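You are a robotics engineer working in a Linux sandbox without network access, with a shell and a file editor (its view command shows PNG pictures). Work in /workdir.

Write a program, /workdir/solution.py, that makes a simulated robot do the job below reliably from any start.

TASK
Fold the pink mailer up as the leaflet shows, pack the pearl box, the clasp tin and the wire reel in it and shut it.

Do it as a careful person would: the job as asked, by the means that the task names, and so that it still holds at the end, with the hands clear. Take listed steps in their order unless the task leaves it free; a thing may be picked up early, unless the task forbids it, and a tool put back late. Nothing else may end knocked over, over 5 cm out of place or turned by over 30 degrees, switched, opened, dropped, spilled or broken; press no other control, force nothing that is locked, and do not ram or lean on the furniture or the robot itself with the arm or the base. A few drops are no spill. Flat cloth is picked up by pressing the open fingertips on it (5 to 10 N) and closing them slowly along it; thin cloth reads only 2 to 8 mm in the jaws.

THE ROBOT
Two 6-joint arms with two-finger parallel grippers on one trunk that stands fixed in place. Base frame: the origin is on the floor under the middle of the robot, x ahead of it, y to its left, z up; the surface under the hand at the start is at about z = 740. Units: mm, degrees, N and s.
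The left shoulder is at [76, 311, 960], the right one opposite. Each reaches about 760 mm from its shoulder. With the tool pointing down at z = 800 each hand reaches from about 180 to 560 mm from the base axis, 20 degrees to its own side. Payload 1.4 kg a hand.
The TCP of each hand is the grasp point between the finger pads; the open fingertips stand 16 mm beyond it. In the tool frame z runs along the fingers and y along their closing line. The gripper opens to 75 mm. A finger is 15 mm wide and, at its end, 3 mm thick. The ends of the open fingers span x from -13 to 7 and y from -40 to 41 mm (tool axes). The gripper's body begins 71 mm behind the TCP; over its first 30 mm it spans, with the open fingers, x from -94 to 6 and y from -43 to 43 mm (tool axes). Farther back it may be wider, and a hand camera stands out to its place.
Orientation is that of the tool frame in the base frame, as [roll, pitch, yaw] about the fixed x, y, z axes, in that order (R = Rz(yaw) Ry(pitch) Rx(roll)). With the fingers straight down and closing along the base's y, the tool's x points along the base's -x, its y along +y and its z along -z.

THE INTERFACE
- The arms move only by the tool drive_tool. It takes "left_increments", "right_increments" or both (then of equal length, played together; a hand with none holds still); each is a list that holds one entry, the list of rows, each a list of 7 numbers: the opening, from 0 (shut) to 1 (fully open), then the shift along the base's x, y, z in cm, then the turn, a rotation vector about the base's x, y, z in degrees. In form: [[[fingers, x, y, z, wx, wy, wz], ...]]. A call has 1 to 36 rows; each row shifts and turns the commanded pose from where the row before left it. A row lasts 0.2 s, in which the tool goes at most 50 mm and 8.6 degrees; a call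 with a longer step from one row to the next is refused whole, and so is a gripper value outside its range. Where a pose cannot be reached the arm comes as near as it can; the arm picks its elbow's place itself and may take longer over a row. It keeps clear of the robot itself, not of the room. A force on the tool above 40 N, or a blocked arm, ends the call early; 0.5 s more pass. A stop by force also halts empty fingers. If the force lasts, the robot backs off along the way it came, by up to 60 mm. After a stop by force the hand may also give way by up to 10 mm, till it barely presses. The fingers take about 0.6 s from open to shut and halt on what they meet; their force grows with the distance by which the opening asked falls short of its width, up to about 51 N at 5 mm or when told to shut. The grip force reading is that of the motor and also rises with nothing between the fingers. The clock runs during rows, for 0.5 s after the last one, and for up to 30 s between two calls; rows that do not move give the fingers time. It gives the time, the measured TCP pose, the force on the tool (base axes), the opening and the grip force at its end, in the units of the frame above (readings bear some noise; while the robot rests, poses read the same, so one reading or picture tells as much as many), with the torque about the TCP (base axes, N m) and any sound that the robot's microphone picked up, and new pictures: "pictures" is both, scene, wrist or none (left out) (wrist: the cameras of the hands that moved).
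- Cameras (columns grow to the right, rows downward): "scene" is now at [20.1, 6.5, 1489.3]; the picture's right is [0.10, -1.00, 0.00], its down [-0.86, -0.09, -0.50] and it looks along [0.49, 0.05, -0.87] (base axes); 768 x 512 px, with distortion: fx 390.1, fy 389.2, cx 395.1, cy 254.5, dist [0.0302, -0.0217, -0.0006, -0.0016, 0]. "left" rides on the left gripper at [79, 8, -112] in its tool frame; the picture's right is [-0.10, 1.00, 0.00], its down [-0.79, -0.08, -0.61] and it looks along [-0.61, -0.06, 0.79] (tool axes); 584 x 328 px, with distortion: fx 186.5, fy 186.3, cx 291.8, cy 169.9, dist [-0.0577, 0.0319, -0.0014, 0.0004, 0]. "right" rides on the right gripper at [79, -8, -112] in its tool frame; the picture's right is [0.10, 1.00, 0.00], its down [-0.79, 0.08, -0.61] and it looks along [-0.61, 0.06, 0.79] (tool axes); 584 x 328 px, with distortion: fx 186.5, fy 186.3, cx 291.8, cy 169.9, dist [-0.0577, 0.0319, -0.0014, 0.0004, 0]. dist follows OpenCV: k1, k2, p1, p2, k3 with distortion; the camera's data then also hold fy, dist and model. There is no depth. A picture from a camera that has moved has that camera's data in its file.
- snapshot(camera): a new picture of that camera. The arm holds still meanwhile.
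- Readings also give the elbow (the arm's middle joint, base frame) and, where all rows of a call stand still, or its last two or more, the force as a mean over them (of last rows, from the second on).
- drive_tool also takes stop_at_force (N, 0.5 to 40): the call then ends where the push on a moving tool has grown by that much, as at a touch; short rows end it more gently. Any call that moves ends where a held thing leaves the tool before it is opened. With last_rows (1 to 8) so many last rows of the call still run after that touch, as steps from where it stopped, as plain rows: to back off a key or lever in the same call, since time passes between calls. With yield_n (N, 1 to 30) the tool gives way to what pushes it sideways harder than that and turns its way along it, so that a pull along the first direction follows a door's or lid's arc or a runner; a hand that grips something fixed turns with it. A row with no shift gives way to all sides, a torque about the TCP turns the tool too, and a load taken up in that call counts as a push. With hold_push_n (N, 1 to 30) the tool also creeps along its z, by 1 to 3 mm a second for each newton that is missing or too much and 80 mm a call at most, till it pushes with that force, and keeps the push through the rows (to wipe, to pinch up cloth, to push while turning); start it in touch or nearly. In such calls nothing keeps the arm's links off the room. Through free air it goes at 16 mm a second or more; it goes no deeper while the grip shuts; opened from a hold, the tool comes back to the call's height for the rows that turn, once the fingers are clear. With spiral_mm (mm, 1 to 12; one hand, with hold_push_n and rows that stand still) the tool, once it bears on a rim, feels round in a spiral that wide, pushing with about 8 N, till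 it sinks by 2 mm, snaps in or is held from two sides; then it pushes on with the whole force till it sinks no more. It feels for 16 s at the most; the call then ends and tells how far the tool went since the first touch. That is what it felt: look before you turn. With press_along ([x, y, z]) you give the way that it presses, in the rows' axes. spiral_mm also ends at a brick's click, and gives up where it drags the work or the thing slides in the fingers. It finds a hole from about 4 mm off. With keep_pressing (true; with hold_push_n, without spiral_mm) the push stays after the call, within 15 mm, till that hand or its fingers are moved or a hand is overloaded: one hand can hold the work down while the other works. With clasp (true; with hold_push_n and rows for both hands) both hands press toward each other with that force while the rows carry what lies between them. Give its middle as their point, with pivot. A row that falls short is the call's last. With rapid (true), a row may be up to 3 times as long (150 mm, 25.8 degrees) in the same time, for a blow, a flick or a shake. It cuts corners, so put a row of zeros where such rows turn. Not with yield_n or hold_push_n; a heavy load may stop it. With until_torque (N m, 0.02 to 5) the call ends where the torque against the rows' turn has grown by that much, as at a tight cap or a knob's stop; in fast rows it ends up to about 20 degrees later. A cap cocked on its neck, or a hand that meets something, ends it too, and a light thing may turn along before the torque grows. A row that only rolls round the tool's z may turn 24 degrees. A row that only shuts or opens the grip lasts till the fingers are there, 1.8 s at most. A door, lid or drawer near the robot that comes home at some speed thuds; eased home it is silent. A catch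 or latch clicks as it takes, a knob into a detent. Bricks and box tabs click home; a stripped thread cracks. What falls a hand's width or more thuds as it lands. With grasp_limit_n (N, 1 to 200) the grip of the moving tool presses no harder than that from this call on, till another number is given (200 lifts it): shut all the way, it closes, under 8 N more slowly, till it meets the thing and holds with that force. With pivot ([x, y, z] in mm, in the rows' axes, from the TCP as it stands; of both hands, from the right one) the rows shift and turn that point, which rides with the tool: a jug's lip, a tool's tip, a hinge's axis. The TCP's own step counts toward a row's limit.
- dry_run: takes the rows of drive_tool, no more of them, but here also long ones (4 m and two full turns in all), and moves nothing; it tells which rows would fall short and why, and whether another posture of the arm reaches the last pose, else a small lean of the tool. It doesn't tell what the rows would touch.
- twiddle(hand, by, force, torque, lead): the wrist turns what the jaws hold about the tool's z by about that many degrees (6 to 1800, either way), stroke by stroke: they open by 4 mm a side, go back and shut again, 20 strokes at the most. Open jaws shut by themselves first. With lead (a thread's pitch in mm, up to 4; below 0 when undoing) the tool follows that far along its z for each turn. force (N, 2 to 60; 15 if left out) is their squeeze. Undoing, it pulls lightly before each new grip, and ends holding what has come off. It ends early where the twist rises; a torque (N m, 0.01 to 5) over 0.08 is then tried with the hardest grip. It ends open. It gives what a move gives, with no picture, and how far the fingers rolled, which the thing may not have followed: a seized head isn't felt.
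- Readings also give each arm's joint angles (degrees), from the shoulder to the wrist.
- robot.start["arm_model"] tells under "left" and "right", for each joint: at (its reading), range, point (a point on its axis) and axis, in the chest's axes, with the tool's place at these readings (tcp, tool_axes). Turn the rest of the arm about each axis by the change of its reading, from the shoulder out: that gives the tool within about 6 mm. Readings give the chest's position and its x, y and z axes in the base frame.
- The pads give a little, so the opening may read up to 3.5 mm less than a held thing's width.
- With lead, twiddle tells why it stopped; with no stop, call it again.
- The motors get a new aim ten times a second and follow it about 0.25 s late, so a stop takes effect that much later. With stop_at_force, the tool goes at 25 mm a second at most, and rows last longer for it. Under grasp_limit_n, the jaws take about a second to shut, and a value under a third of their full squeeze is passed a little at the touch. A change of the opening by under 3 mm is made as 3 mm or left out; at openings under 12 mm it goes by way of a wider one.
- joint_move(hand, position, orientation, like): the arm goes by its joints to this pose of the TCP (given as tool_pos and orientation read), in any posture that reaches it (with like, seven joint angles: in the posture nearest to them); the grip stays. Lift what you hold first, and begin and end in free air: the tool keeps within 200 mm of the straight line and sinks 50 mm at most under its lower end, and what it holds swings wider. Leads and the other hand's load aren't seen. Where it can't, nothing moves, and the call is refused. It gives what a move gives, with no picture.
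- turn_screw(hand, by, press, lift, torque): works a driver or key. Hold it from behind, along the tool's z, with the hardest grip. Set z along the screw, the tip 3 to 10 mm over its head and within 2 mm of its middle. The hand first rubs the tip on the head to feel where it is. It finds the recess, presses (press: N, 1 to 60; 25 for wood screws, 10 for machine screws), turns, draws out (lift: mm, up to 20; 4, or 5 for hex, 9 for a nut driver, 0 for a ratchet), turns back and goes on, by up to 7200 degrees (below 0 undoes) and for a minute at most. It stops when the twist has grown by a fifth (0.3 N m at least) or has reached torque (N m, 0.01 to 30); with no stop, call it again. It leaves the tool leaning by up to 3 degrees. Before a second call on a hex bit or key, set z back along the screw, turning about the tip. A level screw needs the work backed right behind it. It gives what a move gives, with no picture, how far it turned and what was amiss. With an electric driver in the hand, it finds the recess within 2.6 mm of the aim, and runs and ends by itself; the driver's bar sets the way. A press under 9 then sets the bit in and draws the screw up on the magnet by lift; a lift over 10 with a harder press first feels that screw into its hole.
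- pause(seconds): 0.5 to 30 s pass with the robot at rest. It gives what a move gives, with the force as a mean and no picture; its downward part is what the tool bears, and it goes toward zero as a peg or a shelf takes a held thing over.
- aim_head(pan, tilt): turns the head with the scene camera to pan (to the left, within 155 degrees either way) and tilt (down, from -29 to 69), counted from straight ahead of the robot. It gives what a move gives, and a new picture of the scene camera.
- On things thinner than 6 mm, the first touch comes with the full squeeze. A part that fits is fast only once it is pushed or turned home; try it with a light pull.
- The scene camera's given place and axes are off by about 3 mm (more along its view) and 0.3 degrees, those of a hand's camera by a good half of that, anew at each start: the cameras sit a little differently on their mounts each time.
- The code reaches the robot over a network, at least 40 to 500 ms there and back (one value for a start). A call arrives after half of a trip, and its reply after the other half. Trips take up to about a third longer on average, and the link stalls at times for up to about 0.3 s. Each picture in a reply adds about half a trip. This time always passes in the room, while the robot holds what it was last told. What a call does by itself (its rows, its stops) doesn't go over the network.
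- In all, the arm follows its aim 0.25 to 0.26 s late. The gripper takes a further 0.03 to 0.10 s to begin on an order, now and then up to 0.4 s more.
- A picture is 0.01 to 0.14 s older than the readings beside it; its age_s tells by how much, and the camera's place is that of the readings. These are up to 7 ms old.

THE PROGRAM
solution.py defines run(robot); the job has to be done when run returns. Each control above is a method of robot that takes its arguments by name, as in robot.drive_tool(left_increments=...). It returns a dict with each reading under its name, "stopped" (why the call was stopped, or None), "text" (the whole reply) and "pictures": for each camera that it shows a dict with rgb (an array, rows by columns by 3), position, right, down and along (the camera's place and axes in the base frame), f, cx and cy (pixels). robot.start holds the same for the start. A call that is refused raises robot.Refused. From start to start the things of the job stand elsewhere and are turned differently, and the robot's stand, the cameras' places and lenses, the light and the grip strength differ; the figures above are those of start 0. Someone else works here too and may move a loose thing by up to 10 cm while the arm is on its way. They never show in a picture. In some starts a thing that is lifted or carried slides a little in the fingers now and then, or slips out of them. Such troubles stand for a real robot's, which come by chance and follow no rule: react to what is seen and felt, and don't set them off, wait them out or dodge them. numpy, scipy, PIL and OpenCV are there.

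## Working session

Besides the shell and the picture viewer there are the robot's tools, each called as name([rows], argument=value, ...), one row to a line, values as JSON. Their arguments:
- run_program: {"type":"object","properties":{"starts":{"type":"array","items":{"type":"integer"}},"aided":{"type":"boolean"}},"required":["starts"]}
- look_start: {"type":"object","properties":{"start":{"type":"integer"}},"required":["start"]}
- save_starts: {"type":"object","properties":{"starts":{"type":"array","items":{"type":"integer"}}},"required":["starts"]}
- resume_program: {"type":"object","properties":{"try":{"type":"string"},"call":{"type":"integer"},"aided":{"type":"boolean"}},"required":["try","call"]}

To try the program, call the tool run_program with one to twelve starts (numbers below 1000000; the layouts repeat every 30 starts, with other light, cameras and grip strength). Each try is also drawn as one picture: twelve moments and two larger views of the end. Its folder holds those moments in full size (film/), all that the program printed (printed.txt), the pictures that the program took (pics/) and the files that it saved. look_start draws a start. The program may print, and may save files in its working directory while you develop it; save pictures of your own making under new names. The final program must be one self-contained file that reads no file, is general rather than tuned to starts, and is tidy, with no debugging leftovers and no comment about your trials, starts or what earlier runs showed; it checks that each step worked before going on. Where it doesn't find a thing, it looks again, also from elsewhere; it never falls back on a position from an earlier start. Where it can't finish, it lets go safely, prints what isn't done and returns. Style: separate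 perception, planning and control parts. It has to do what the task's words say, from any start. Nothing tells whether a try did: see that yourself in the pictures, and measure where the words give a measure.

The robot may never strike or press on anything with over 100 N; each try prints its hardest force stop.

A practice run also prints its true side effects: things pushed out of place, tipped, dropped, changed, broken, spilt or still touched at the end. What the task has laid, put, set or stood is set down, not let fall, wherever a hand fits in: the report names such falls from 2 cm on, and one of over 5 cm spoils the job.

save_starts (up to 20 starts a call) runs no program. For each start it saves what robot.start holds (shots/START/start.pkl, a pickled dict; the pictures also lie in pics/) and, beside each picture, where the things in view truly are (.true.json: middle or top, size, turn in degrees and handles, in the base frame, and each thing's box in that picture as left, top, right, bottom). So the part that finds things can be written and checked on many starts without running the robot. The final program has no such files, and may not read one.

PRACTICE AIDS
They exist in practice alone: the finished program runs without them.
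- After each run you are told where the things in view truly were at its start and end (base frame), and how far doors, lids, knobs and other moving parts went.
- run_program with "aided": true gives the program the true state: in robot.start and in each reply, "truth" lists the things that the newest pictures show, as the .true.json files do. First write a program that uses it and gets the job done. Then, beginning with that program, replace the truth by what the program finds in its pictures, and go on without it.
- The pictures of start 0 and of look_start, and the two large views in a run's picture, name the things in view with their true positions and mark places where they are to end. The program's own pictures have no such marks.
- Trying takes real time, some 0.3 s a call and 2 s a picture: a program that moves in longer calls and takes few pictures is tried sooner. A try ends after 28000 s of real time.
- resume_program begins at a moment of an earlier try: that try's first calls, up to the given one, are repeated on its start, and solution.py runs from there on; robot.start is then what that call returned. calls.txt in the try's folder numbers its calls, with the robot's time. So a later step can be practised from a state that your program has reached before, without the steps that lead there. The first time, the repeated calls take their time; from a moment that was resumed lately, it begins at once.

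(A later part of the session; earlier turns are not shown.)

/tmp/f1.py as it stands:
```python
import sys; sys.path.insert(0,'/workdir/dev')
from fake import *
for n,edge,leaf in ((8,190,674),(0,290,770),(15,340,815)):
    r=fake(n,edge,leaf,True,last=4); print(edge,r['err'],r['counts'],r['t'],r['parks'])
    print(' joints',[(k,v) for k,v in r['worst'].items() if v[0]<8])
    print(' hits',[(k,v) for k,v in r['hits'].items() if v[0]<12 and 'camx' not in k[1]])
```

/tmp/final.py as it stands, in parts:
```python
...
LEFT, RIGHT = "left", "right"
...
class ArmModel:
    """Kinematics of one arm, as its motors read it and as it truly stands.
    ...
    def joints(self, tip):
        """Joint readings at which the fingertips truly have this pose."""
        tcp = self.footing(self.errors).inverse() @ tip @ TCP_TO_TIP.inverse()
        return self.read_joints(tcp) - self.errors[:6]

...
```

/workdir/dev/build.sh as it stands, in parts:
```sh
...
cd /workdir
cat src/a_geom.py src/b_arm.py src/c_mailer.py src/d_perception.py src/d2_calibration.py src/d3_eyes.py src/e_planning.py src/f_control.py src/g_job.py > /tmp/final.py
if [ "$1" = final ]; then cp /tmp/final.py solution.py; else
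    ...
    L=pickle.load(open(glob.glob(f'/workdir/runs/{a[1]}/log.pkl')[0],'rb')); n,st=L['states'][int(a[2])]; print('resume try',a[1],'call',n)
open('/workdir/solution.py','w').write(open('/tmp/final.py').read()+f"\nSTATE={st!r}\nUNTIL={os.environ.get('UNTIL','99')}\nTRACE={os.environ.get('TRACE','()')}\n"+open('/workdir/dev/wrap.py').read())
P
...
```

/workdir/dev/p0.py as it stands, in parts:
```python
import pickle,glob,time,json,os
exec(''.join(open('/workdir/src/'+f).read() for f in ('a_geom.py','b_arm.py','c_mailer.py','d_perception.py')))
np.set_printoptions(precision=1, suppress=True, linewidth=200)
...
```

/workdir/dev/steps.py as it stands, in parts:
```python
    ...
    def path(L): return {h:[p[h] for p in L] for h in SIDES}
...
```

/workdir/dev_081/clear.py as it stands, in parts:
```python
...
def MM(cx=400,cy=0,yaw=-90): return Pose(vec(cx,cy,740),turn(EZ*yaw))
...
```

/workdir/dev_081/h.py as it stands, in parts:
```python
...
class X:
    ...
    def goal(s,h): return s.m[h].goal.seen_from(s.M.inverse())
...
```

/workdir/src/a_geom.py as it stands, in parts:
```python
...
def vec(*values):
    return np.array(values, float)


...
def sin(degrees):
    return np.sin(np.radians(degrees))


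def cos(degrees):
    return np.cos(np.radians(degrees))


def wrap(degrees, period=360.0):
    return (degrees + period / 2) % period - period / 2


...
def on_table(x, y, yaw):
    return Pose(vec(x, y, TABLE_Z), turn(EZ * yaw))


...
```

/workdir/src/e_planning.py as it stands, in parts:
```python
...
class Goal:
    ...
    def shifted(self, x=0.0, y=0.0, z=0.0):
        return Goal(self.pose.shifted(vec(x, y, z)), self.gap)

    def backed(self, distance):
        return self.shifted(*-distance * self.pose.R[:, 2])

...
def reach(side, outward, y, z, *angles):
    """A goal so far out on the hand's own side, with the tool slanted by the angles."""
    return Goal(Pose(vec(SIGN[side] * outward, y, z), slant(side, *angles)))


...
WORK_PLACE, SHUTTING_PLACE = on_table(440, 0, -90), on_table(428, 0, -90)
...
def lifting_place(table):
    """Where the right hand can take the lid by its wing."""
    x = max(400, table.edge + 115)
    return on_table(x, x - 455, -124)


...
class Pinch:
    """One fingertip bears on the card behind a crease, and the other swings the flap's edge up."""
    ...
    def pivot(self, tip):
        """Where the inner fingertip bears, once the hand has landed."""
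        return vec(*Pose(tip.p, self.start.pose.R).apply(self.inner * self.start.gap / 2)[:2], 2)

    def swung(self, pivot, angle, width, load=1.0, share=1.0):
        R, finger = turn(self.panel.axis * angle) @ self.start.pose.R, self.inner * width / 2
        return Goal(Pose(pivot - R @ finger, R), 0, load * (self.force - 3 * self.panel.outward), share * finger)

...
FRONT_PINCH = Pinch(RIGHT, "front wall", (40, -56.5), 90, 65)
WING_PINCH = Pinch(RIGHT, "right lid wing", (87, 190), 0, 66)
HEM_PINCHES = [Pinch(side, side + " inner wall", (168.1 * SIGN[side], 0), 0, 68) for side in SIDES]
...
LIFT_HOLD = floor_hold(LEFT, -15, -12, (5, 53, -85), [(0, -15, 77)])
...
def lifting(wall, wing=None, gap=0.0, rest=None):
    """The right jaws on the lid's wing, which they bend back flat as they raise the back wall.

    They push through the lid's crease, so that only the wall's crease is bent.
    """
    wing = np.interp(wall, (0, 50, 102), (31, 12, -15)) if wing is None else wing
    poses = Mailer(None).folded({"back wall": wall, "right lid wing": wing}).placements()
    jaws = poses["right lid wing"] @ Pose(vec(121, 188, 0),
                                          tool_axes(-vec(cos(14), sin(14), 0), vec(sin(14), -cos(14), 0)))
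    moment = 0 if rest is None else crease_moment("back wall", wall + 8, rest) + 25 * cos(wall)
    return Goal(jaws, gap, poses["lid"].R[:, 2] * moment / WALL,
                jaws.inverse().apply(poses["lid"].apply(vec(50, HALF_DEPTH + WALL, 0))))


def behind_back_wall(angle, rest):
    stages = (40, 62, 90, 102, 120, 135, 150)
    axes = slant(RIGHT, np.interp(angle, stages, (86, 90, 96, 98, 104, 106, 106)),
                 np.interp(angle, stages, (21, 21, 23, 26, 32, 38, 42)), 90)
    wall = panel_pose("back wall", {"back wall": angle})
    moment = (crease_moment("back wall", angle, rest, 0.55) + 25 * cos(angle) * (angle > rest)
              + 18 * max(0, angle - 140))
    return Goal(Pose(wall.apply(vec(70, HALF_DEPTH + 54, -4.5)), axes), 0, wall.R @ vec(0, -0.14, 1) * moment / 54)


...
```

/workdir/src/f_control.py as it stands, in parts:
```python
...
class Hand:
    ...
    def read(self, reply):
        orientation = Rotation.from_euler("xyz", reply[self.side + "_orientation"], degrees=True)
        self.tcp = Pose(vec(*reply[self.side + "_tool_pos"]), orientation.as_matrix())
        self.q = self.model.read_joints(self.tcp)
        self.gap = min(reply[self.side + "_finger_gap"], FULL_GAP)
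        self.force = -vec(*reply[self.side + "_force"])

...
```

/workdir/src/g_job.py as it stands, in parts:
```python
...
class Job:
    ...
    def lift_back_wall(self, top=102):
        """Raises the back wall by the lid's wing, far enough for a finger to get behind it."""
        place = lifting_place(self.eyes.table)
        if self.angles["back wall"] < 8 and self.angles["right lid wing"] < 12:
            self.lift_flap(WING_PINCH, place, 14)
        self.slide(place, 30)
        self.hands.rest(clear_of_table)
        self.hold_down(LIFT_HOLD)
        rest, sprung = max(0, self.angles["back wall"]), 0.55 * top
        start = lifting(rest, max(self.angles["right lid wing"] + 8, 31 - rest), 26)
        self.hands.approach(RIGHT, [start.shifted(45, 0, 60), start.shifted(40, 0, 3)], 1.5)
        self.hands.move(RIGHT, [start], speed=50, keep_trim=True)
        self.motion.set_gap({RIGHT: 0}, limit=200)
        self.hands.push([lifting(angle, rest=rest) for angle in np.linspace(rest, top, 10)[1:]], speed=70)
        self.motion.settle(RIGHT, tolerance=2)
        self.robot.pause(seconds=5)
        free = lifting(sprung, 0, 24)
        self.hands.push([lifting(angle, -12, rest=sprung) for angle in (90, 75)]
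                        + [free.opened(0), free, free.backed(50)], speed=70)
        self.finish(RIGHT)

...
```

```bash
cd /workdir; cat > /tmp/o2.py <<'E'
import sys; sys.path.insert(0,'/workdir/dev')
from fake import *
m=ArmModel(RIGHT)
for x,y,yaw in ((370,-85,-124),(405,-50,-124),(405,-90,-124),(405,-120,-124),(455,0,-124),(455,-60,-124),(455,-120,-124),(455,-160,-128)):
    M=MM(x,y,yaw); o=''
    for el in (56,48):
        p=Pinch(RIGHT,"right lid wing",(87,190),0,el); piv=p.pivot(p.start.pose); o+=f' el{el} {m.joints(M@p.swung(piv,44,58).pose)[2:5]}'
    Q=np.array([m.joints(M@g.pose) for g in [lifting(0,31).shifted(45,0,60),lifting(0,31).shifted(40,0,3)]+[lifting(a) for a in (0,25,50,75,102)]+[lifting(56,0).backed(50)]])
    h=ArmModel(LEFT).joints(M@LIFT_HOLD.goal.pose)
    print(x,y,yaw,o,'lift',Q.min(0)[2:],Q.max(0)[2:],'hold',h[2:])
for az in (86,80,74):
    print(az,[m.joints(WORK_PLACE@reach(RIGHT,X,100,z,az,21,90).pose)[2:5] for X,z in ((165,45),(70,32))])
E
python3 /tmp/o2.py
```

```text
370 -85 -124  el56 [ 75.  56. 141.] el48 [ 86.  42. 146.] lift [ 85. -15.  13. -78.] [154.  57.  31.   2.] hold [111. -10. 104. -65.]
405 -50 -124  el56 [ 48.  72. 140.] el48 [ 64.  57. 146.] lift [ 83. -36.  12. -53.] [154.  48.  30.  13.] hold [115. -13. 100. -71.]
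405 -90 -124  el56 [ 61.  61. 141.] el48 [ 76.  45. 146.] lift [ 73. -16.  12. -73.] [147.  61.  31.   4.] hold [105.  -7. 102. -68.]
405 -120 -124  el56 [ 68.  53. 141.] el48 [ 82.  36. 146.] lift [ 63.   2.  13. -93.] [139.  71.  32.  -3.] hold [ 96.  -2. 103. -67.]
455 0 -124  el56 [ 14.  93. 139.] el48 [ 14.  87. 145.] lift [ 73. -45.  18. -40.] [145.  38.  35.  27.] hold [118. -16.  94. -79.]
455 -60 -124  el56 [ 14.  87. 141.] el48 [ 40.  65. 146.] lift [ 61. -31.  13. -55.] [142.  57.  30.  14.] hold [104.  -8.  98. -75.]
455 -120 -124  el56 [ 38.  67. 141.] el48 [ 62.  44. 146.] lift [ 33.  -4.  12. -83.] [131.  82.  31.   1.] hold [ 87.   1. 100. -71.]
455 -160 -128  el56 [ 50.  59. 141.] el48 [ 70.  38. 145.] lift [ 34.   5.  13. -92.] [129.  84.  32.  -2.] hold [ 77.   7.  99. -73.]
86 [array([44., 57., 21.]), array([62., 19., 23.])]
80 [array([66., 31., 22.]), array([76., -0., 26.])]
74 [array([81.,  9., 24.]), array([ 87., -16.,  30.])]
```

```bash
cd /workdir; cat > dev/ed.py <<'E'
def sub(f,a,b):
    s=open(f).read(); assert s.count(a)==1,(f,a,s.count(a)); open(f,'w').write(s.replace(a,b))
def cut(f,a,b,new=''):
    s=open(f).read(); i=s.index(a); j=s.index(b,i); open(f,'w').write(s[:i]+new+s[j:])
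A,B,M,D,K,Y,P,C,J=['/workdir/src/'+f for f in ('a_geom.py','b_arm.py','c_mailer.py','d_perception.py','d2_calibration.py','d3_eyes.py','e_planning.py','f_control.py','g_job.py')]
W='/workdir/dev/wrap.py'
E
python3 - <<'E'
exec(open('/workdir/dev/ed.py').read())
sub(P,'''    x = max(400, table.edge + 115)
    return on_table(x, x - 455, -124)''','''    return on_table(max(400, table.edge + 112), -85, -128)''')
sub(P,"-vec(cos(14), sin(14), 0), vec(sin(14), -cos(14), 0)","-vec(cos(20), sin(20), 0), vec(sin(20), -cos(20), 0)")
sub(P,"(31, 12, -15)","(33, 12, -15)")
sub(P,"(87, 190), 0, 66)","(87, 190), 0, 50)")
sub(P,"(86, 90, 96, 98, 104, 106, 106)","(80, 88, 96, 98, 104, 106, 106)")
sub(J,"31 - rest), 26)","33 - rest), 26)")
sub(J,"free = lifting(sprung, 0, 24)","free = lifting(sprung, 3, 24)")
sub(J,"[lifting(angle, -12, rest=sprung) for angle in (90, 75)]","[lifting(angle, rest=sprung) for angle in (90, 75)]")
E
sh dev/build.sh dev; python3 /tmp/f1.py
```

```text
2073 /tmp/final.py
190  Counter({'calls': 101, 'drags': 3}) 309.6000000000001 [('pearl', 600, 400), ('clasp', 420, 440), ('wire ', 500, -440)]
 joints [(('tip_back_wall', 'r'), (1, (-4, 80, 35, 77, 22, -15)))]
 hits []
290  Counter({'calls': 101, 'drags': 3}) 309.00000000000006 [('pearl', 460, 440), ('clasp', 560, 420), ('wire ', 480, -440)]
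 joints [(('tip_back_wall', 'r'), (1, (-4, 80, 35, 77, 22, -15)))]
 hits []
340  Counter({'calls': 101, 'drags': 3}) 307.6 [('pearl', 480, 440), ('clasp', 500, 540), ('wire ', 540, -440)]
 joints [(('tip_back_wall', 'r'), (1, (-4, 80, 35, 77, 22, -15)))]
 hits []
```

```bash
cd /workdir && wc -l src/*.py && cat dev/build.sh && cat src/a_geom.py src/b_arm.py src/c_mailer.py
```

```text
  112 src/a_geom.py
  126 src/b_arm.py
  118 src/c_mailer.py
   85 src/d2_calibration.py
   77 src/d3_eyes.py
  291 src/d_perception.py
  502 src/e_planning.py
  231 src/f_control.py
  531 src/g_job.py
 2073 total
# usage: build.sh [final | dev [RUN_START STEP]]
cd /workdir
cat src/a_geom.py src/b_arm.py src/c_mailer.py src/d_perception.py src/d2_calibration.py src/d3_eyes.py src/e_planning.py src/f_control.py src/g_job.py > /tmp/final.py
if [ "$1" = final ]; then cp /tmp/final.py solution.py; else
python3 - "$@" <<'P'
import sys,pickle,glob,os
a=sys.argv[1:]; st=None
if len(a)>2:
    L=pickle.load(open(glob.glob(f'/workdir/runs/{a[1]}/log.pkl')[0],'rb')); n,st=L['states'][int(a[2])]; print('resume try',a[1],'call',n)
open('/workdir/solution.py','w').write(open('/tmp/final.py').read()+f"\nSTATE={st!r}\nUNTIL={os.environ.get('UNTIL','99')}\nTRACE={os.environ.get('TRACE','()')}\n"+open('/workdir/dev/wrap.py').read())
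P
fi
python3 -m py_compile solution.py; wc -l /tmp/final.py
"""Folds a roll-end mailer from its flat blank, packs three things in it and shuts it.

Parts: geometry and models, perception, planning, control, and the job itself.
Units are mm, degrees and N. The mailer's own frame has X to the right of someone
who faces its front wall, Y towards the lid and Z up from the table.
"""
from contextlib import suppress
from dataclasses import dataclass, field, replace
from itertools import product

import cv2
import numpy as np
from scipy.ndimage import map_coordinates
from scipy.optimize import least_squares
from scipy.spatial.transform import Rotation

TABLE_Z = 740.0
LEFT, RIGHT = "left", "right"
SIDES = (LEFT, RIGHT)
SIGN = {LEFT: -1, RIGHT: 1}
OTHER = {LEFT: RIGHT, RIGHT: LEFT}
EX, EY, EZ = np.eye(3)


class Failure(Exception):
    """A step of the job cannot be finished."""


class Setback(Exception):
    """A move was cut short, or the work is not where it was; the step may be tried again."""


# ======================================================================================
# Geometry
# ======================================================================================

def vec(*values):
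    return np.array(values, float)


def unit(v):
    v = np.asarray(v, float)
    return v / np.linalg.norm(v)


def sin(degrees):
    return np.sin(np.radians(degrees))


def cos(degrees):
    return np.cos(np.radians(degrees))


def wrap(degrees, period=360.0):
    return (degrees + period / 2) % period - period / 2


def turn(rotation_vector):
    """Rotation matrix of a rotation vector in degrees."""
    return cv2.Rodrigues(np.radians(np.asarray(rotation_vector, float)))[0]


def turn_vector(matrix):
    return Rotation.from_matrix(matrix).as_rotvec(degrees=True)


def tool_axes(along, camera_side):
    """Tool orientation with the fingers pointing along a direction and the camera to one side."""
    z = unit(along)
    x = unit(np.asarray(camera_side, float) - z * (z @ camera_side))
    return np.column_stack([x, np.cross(z, x), z])


@dataclass
class Pose:
    p: np.ndarray
    R: np.ndarray = field(default_factory=lambda: np.eye(3))

    def __matmul__(self, other):
        return Pose(self.p + self.R @ other.p, self.R @ other.R)

    def inverse(self):
        return Pose(-self.R.T @ self.p, self.R.T)

    def apply(self, points):
        return np.asarray(points, float) @ self.R.T + self.p

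    def shifted(self, offset):
        return Pose(self.p + offset, self.R)

    def turned(self, rotation_vector, about):
        R = turn(rotation_vector)
        return Pose(about + R @ (self.p - about), R @ self.R)

    def towards(self, other, share):
        return Pose(self.p + share * (other.p - self.p),
                    turn(share * turn_vector(other.R @ self.R.T)) @ self.R)


def on_table(x, y, yaw):
    return Pose(vec(x, y, TABLE_Z), turn(EZ * yaw))


def yaw_of(pose):
    return np.degrees(np.arctan2(pose.R[1, 0], pose.R[0, 0]))


def apart(a, b):
    """How far two poses on the table differ, with a degree counting as 2.5 mm."""
    return np.hypot(np.linalg.norm(a.p - b.p), 2.5 * wrap(yaw_of(a) - yaw_of(b)))


# ======================================================================================
# Model of an arm
# ======================================================================================

JOINT_LOW = vec(-148, -88, 20, -88, 2, -118)
JOINT_HIGH = vec(173, 118, 175, 88, 178, 118)
JOINT_STIFFNESS = vec(80, 80, 80, 10, 10, 10) * 1000 * np.pi / 180    # N mm per degree
JOINT_FRICTION = vec(0.12, 0.37, 0.22, 0.29, 0.27, 0.2)                # degrees of lag
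UNSEEN_FLEX = 0.06    # share of a joint's wind-up that lies beyond its motor's reading
UPPER_ARM, FOREARM, WRIST_LINK = 264.0, vec(-60, 0, 245), 74.0
WRIST_TO_TCP = vec(44.2, 0, 166.2)
TCP_TO_TIP = Pose(vec(3, 0, 15))
FULL_GAP = 75.0


SPHERE = np.array([unit(v) for v in product((-1, 0, 1), repeat=3) if any(v)])
TRUNK = np.array(list(product((-100, 158), (-380, 380), (878, 895))), float)


def padded(points, radius):
    """Points whose convex hull is that of the given ones, grown by a radius."""
    return (np.array(points, float)[:, None] + radius * SPHERE).reshape(-1, 3)


class ArmModel:
    """Kinematics of one arm, as its motors read it and as it truly stands.

    The errors are six joint offsets, the shift and tilt of the arm's foot, and the
    shift and tilt of the hand camera on its mount.
    """

    ERROR_SPREAD = vec(1.2, 2, 2.5, 3, 2, 2, 5, 5, 4, 0.8, 0.8, 1.7, 1.7, 2.2, 0.2, 0.2)

    def __init__(self, side):
        self.sign = SIGN[side]
        self.foot = vec(60, -300 * self.sign, 960)
        self.errors = np.zeros(16)

    def chain(self, q):
        """Points on the six joint axes, the axes, and the TCP's pose."""
        R = turn(EZ * self.sign * q[0])
        shoulder, pitch_axis = self.foot + 20 * R[:, 0], R[:, 1]
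        R = R @ turn(EY * q[1])
        elbow = shoulder + UPPER_ARM * R[:, 2]
        R = R @ turn(EY * q[2])
        wrist = elbow + R @ FOREARM
        R = R @ turn(EY * q[3])
        knuckle, swing_axis = wrist + WRIST_LINK * R[:, 2], self.sign * R[:, 0]
        R = R @ turn(EX * self.sign * (q[4] - 90)) @ turn(EZ * self.sign * q[5])
        points = np.array([self.foot, shoulder, elbow, wrist, knuckle, knuckle])
        axes = np.array([self.sign * EZ, pitch_axis, pitch_axis, pitch_axis, swing_axis,
                         self.sign * R[:, 2]])
        return points, axes, Pose(knuckle + R @ WRIST_TO_TCP, R)

    def read_tcp(self, q):
        return self.chain(q)[2]

    def read_joints(self, tcp):
        """Joint angles for a TCP pose as it is read; a pose too far off gives a straight elbow."""
        knuckle = tcp.p - tcp.R @ WRIST_TO_TCP - self.foot
        heading = np.degrees(np.arctan2(knuckle[1], knuckle[0]))
        plane = turn(EZ * heading)
        along = plane.T @ tcp.R[:, 2]
        pitch = np.degrees(np.arctan2(along[0], along[2])) % 360
        swing = -np.degrees(np.arcsin(np.clip(along[1], -1, 1)))
        wrist = plane.T @ knuckle - 20 * EX - WRIST_LINK * vec(sin(pitch), 0, cos(pitch))
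        forearm = np.linalg.norm(FOREARM)
        bend = np.arccos(np.clip((wrist @ wrist - UPPER_ARM ** 2 - forearm ** 2)
                                 / (2 * UPPER_ARM * forearm), -1, 1))
        shoulder = np.degrees(np.arctan2(wrist[0], wrist[2])
                              - np.arctan2(forearm * np.sin(bend), UPPER_ARM + forearm * np.cos(bend)))
        elbow = np.degrees(bend + np.arctan2(-FOREARM[0], FOREARM[2]))
        roll = (plane @ turn(EY * pitch) @ turn(EX * swing)).T @ tcp.R
        return vec(self.sign * heading, shoulder, elbow, pitch - shoulder - elbow,
                   90 + self.sign * swing, self.sign * np.degrees(np.arctan2(roll[1, 0], roll[0, 0])))

    def footing(self, errors):
        tilt = turn([errors[9], errors[10], 0])
        return Pose(self.foot + errors[6:9] - tilt @ self.foot, tilt)

    def tip(self, q, errors=None):
        """True pose of the point between the fingertips at these joint readings."""
        errors = self.errors if errors is None else errors
        return self.footing(errors) @ self.read_tcp(q + errors[:6]) @ TCP_TO_TIP

    def joints(self, tip):
        """Joint readings at which the fingertips truly have this pose."""
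        tcp = self.footing(self.errors).inverse() @ tip @ TCP_TO_TIP.inverse()
        return self.read_joints(tcp) - self.errors[:6]

    def camera(self, q, mount, errors=None):
        """True pose of the hand camera, whose given pose in the tool's frame is mount."""
        errors = self.errors if errors is None else errors
        true_mount = Pose(mount.p + errors[11:14], mount.R @ turn([errors[14], errors[15], 0]))
        return self.tip(q, errors) @ TCP_TO_TIP.inverse() @ true_mount

    def bodies(self, q, gap, margin):
        """Convex hulls round the two fingers, the gripper's body, and the parts behind it."""
        points, axes, _ = self.chain(q + self.errors[:6])
        _, shoulder, elbow, wrist, knuckle, _ = self.footing(self.errors).apply(points)
        hand = [padded([(x, side * (gap / 2 + y), z) for y, x, z in
                        ((0, 4, 0), (0, -5, 0), (3, 4, 0), (3, -5, 0), (0, 4, -87), (0, -88, -87),
                         (19, 4, -87), (19, -88, -87))], margin) for side in (-1, 1)]
        hand += [padded(list(product((-97, 3), (-46, 46), (-117, -87))), margin),
                 padded([(-47, 0, -130), (-47, 0, -215)], 34 + margin),
                 padded([(0, 0, -150), (76, -8 * self.sign, -138)], 24 + margin)]
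        swing_motor = knuckle - self.sign * axes[4] * 85
        return [self.tip(q).apply(part) for part in hand] + [
            padded(ends, radius + margin) for ends, radius in
            (((knuckle, swing_motor), 40), ((knuckle, wrist), 48), ((wrist, elbow), 58), ((elbow, shoulder), 58))]

    def margin(self, tip):
        """Degrees that the joints have left to their limits at this pose."""
        q = self.joints(tip)
        return min((q - JOINT_LOW).min(), (JOINT_HIGH - q).min())

    def jacobian(self, q, point):
        """Shift of a point on the tool (mm) and turn of the tool per degree of each joint."""
        points, axes, _ = self.chain(q)
        return np.vstack([np.radians(np.cross(axes, point - points)).T, axes.T])

    def wind_up(self, q, force, point):
        """How far the soft joints must be aimed past q to exert this force at this point."""
        return np.degrees(self.jacobian(q, point)[:3].T @ force) / JOINT_STIFFNESS


# ======================================================================================
# Model of the mailer
# ======================================================================================

CARD = 3.0
HALF_WIDTH, HALF_DEPTH, WALL = 98.2, 56.5, 63.0
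FRONT, BACK = "front", "back"
END_SIGN = {FRONT: -1, BACK: 1}


@dataclass
class Panel:
    """A panel of the flat blank: it hangs on its parent by a crease and reaches outward from it."""
    parent: str
    crease: np.ndarray
    outward: np.ndarray
    outline: np.ndarray

    @property
    def axis(self):
        return vec(self.outward[1], -self.outward[0], 0)

    @property
    def length(self):
        return ((self.outline - self.crease) @ self.outward).max()


def blank_panels():
    def panel(parent, crease, outward, outline):
        return Panel(parent, vec(*crease, 0), outward, np.array([(x, y, 0.0) for x, y in outline]))

    def mirrored(half):
        return half + [(-x, y) for x, y in half[::-1]]

    notch = [(11.5 * sin(a), -119.5 + 11.5 * cos(a)) for a in (12, 38, 64, 90)]
    corner = [(60 + 22 * cos(a), 264 + 22 * sin(a)) for a in np.linspace(0, 90, 5)]
    ear = [(95, 59.5), (146.8, 59.5), (146.8, 102), (121, 117), (95, 117.8)]
    panels = {
        "base": panel(None, (0, 0), EY, mirrored([(98.2, -56.5), (98.2, 56.5)])),
        "front wall": panel("base", (0, -56.5), -EY, mirrored(notch + [(95, -119.5), (95, -56.5)])),
        "back wall": panel("base", (0, 56.5), EY, mirrored([(95, 56.5), (95, 119.5)])),
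        "lid": panel("back wall", (0, 119.5), EY, mirrored([(87, 119.5), (87, 229)])),
        "tuck": panel("lid", (0, 229), EY, mirrored([(81, 229)] + corner))}
    for side, sign in SIGN.items():
        for name, parent, crease, outline in (
                ("front ear", "front wall", (95, -88), [(x, -y) for x, y in ear[::-1]]),
                ("back ear", "back wall", (95, 88), ear),
                ("outer wall", "base", (98.2, 0),
                 [(98.2, -58.2), (161.2, -58.2), (161.2, 58.2), (98.2, 58.2)]),
                ("wall top", side + " outer wall", (161.2, 0),
                 [(161.2, -55.5), (168.1, -54.6), (168.1, 54.6), (161.2, 55.5)]),
                ("inner wall", side + " wall top", (168.1, 0),
                 [(168.1, -54.6), (229.7, -52), (229.7, 52), (168.1, 54.6)]),
                ("lid wing", "lid", (87, 190),
                 [(87, 122), (97, 124.5), (107, 130.3), (118, 140), (130, 154.5), (139.3, 170),
                  (139.3, 205.5), (87, 224)])):
            panels[f"{side} {name}"] = panel(parent, (sign * crease[0], crease[1]), sign * EX,
                                             [(sign * x, y) for x, y in outline[::sign]])
    return panels


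PANELS = blank_panels()
CREASES = [name for name in PANELS if name != "base"]


@dataclass
class Mailer:
    """Where the mailer lies and how far each crease is folded."""
    frame: Pose
    angles: dict = field(default_factory=lambda: dict.fromkeys(CREASES, 0.0))

    def folded(self, angles):
        return Mailer(self.frame, {**self.angles, **angles})

    def placed(self, frame):
        return Mailer(frame, self.angles)

    def placements(self):
        """For each panel, the pose that takes its middle plane from the blank to the mailer's frame."""
        poses = {"base": Pose(EZ * CARD / 2)}
        for name in CREASES:
            panel = PANELS[name]
            fold = Pose(np.zeros(3)).turned(panel.axis * self.angles[name], panel.crease)
            poses[name] = poses[panel.parent] @ fold
        return poses

    def corners(self):
        return self.frame.apply(np.vstack([pose.apply(PANELS[name].outline)
                                           for name, pose in self.placements().items()]))


ITEM_HEIGHT = 16.0


@dataclass
class Item:
    """A thing to be packed, the width at which it is gripped, and where it lies.

    Its colour reaches from its top down to the height `coloured_from`.
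    """
    name: str
    footprint: np.ndarray
    width: float
    round: bool
    coloured_from: float
    pose: Pose = None

    def corners(self, pose=None):
        return (pose or self.pose).apply(np.vstack([self.footprint + EZ * z
                                                    for z in (self.coloured_from, ITEM_HEIGHT)]))


def things_to_pack():
    circle = np.array([(cos(a), sin(a), 0) for a in range(0, 360, 20)])
    return [Item("pearl box", np.array(list(product((-35, 35), (-23, 23), [0.0]))), 46, False, 3),
            Item("clasp tin", 22 * circle, 44, True, 6), Item("wire reel", 24 * circle, 48, True, 13)]
```

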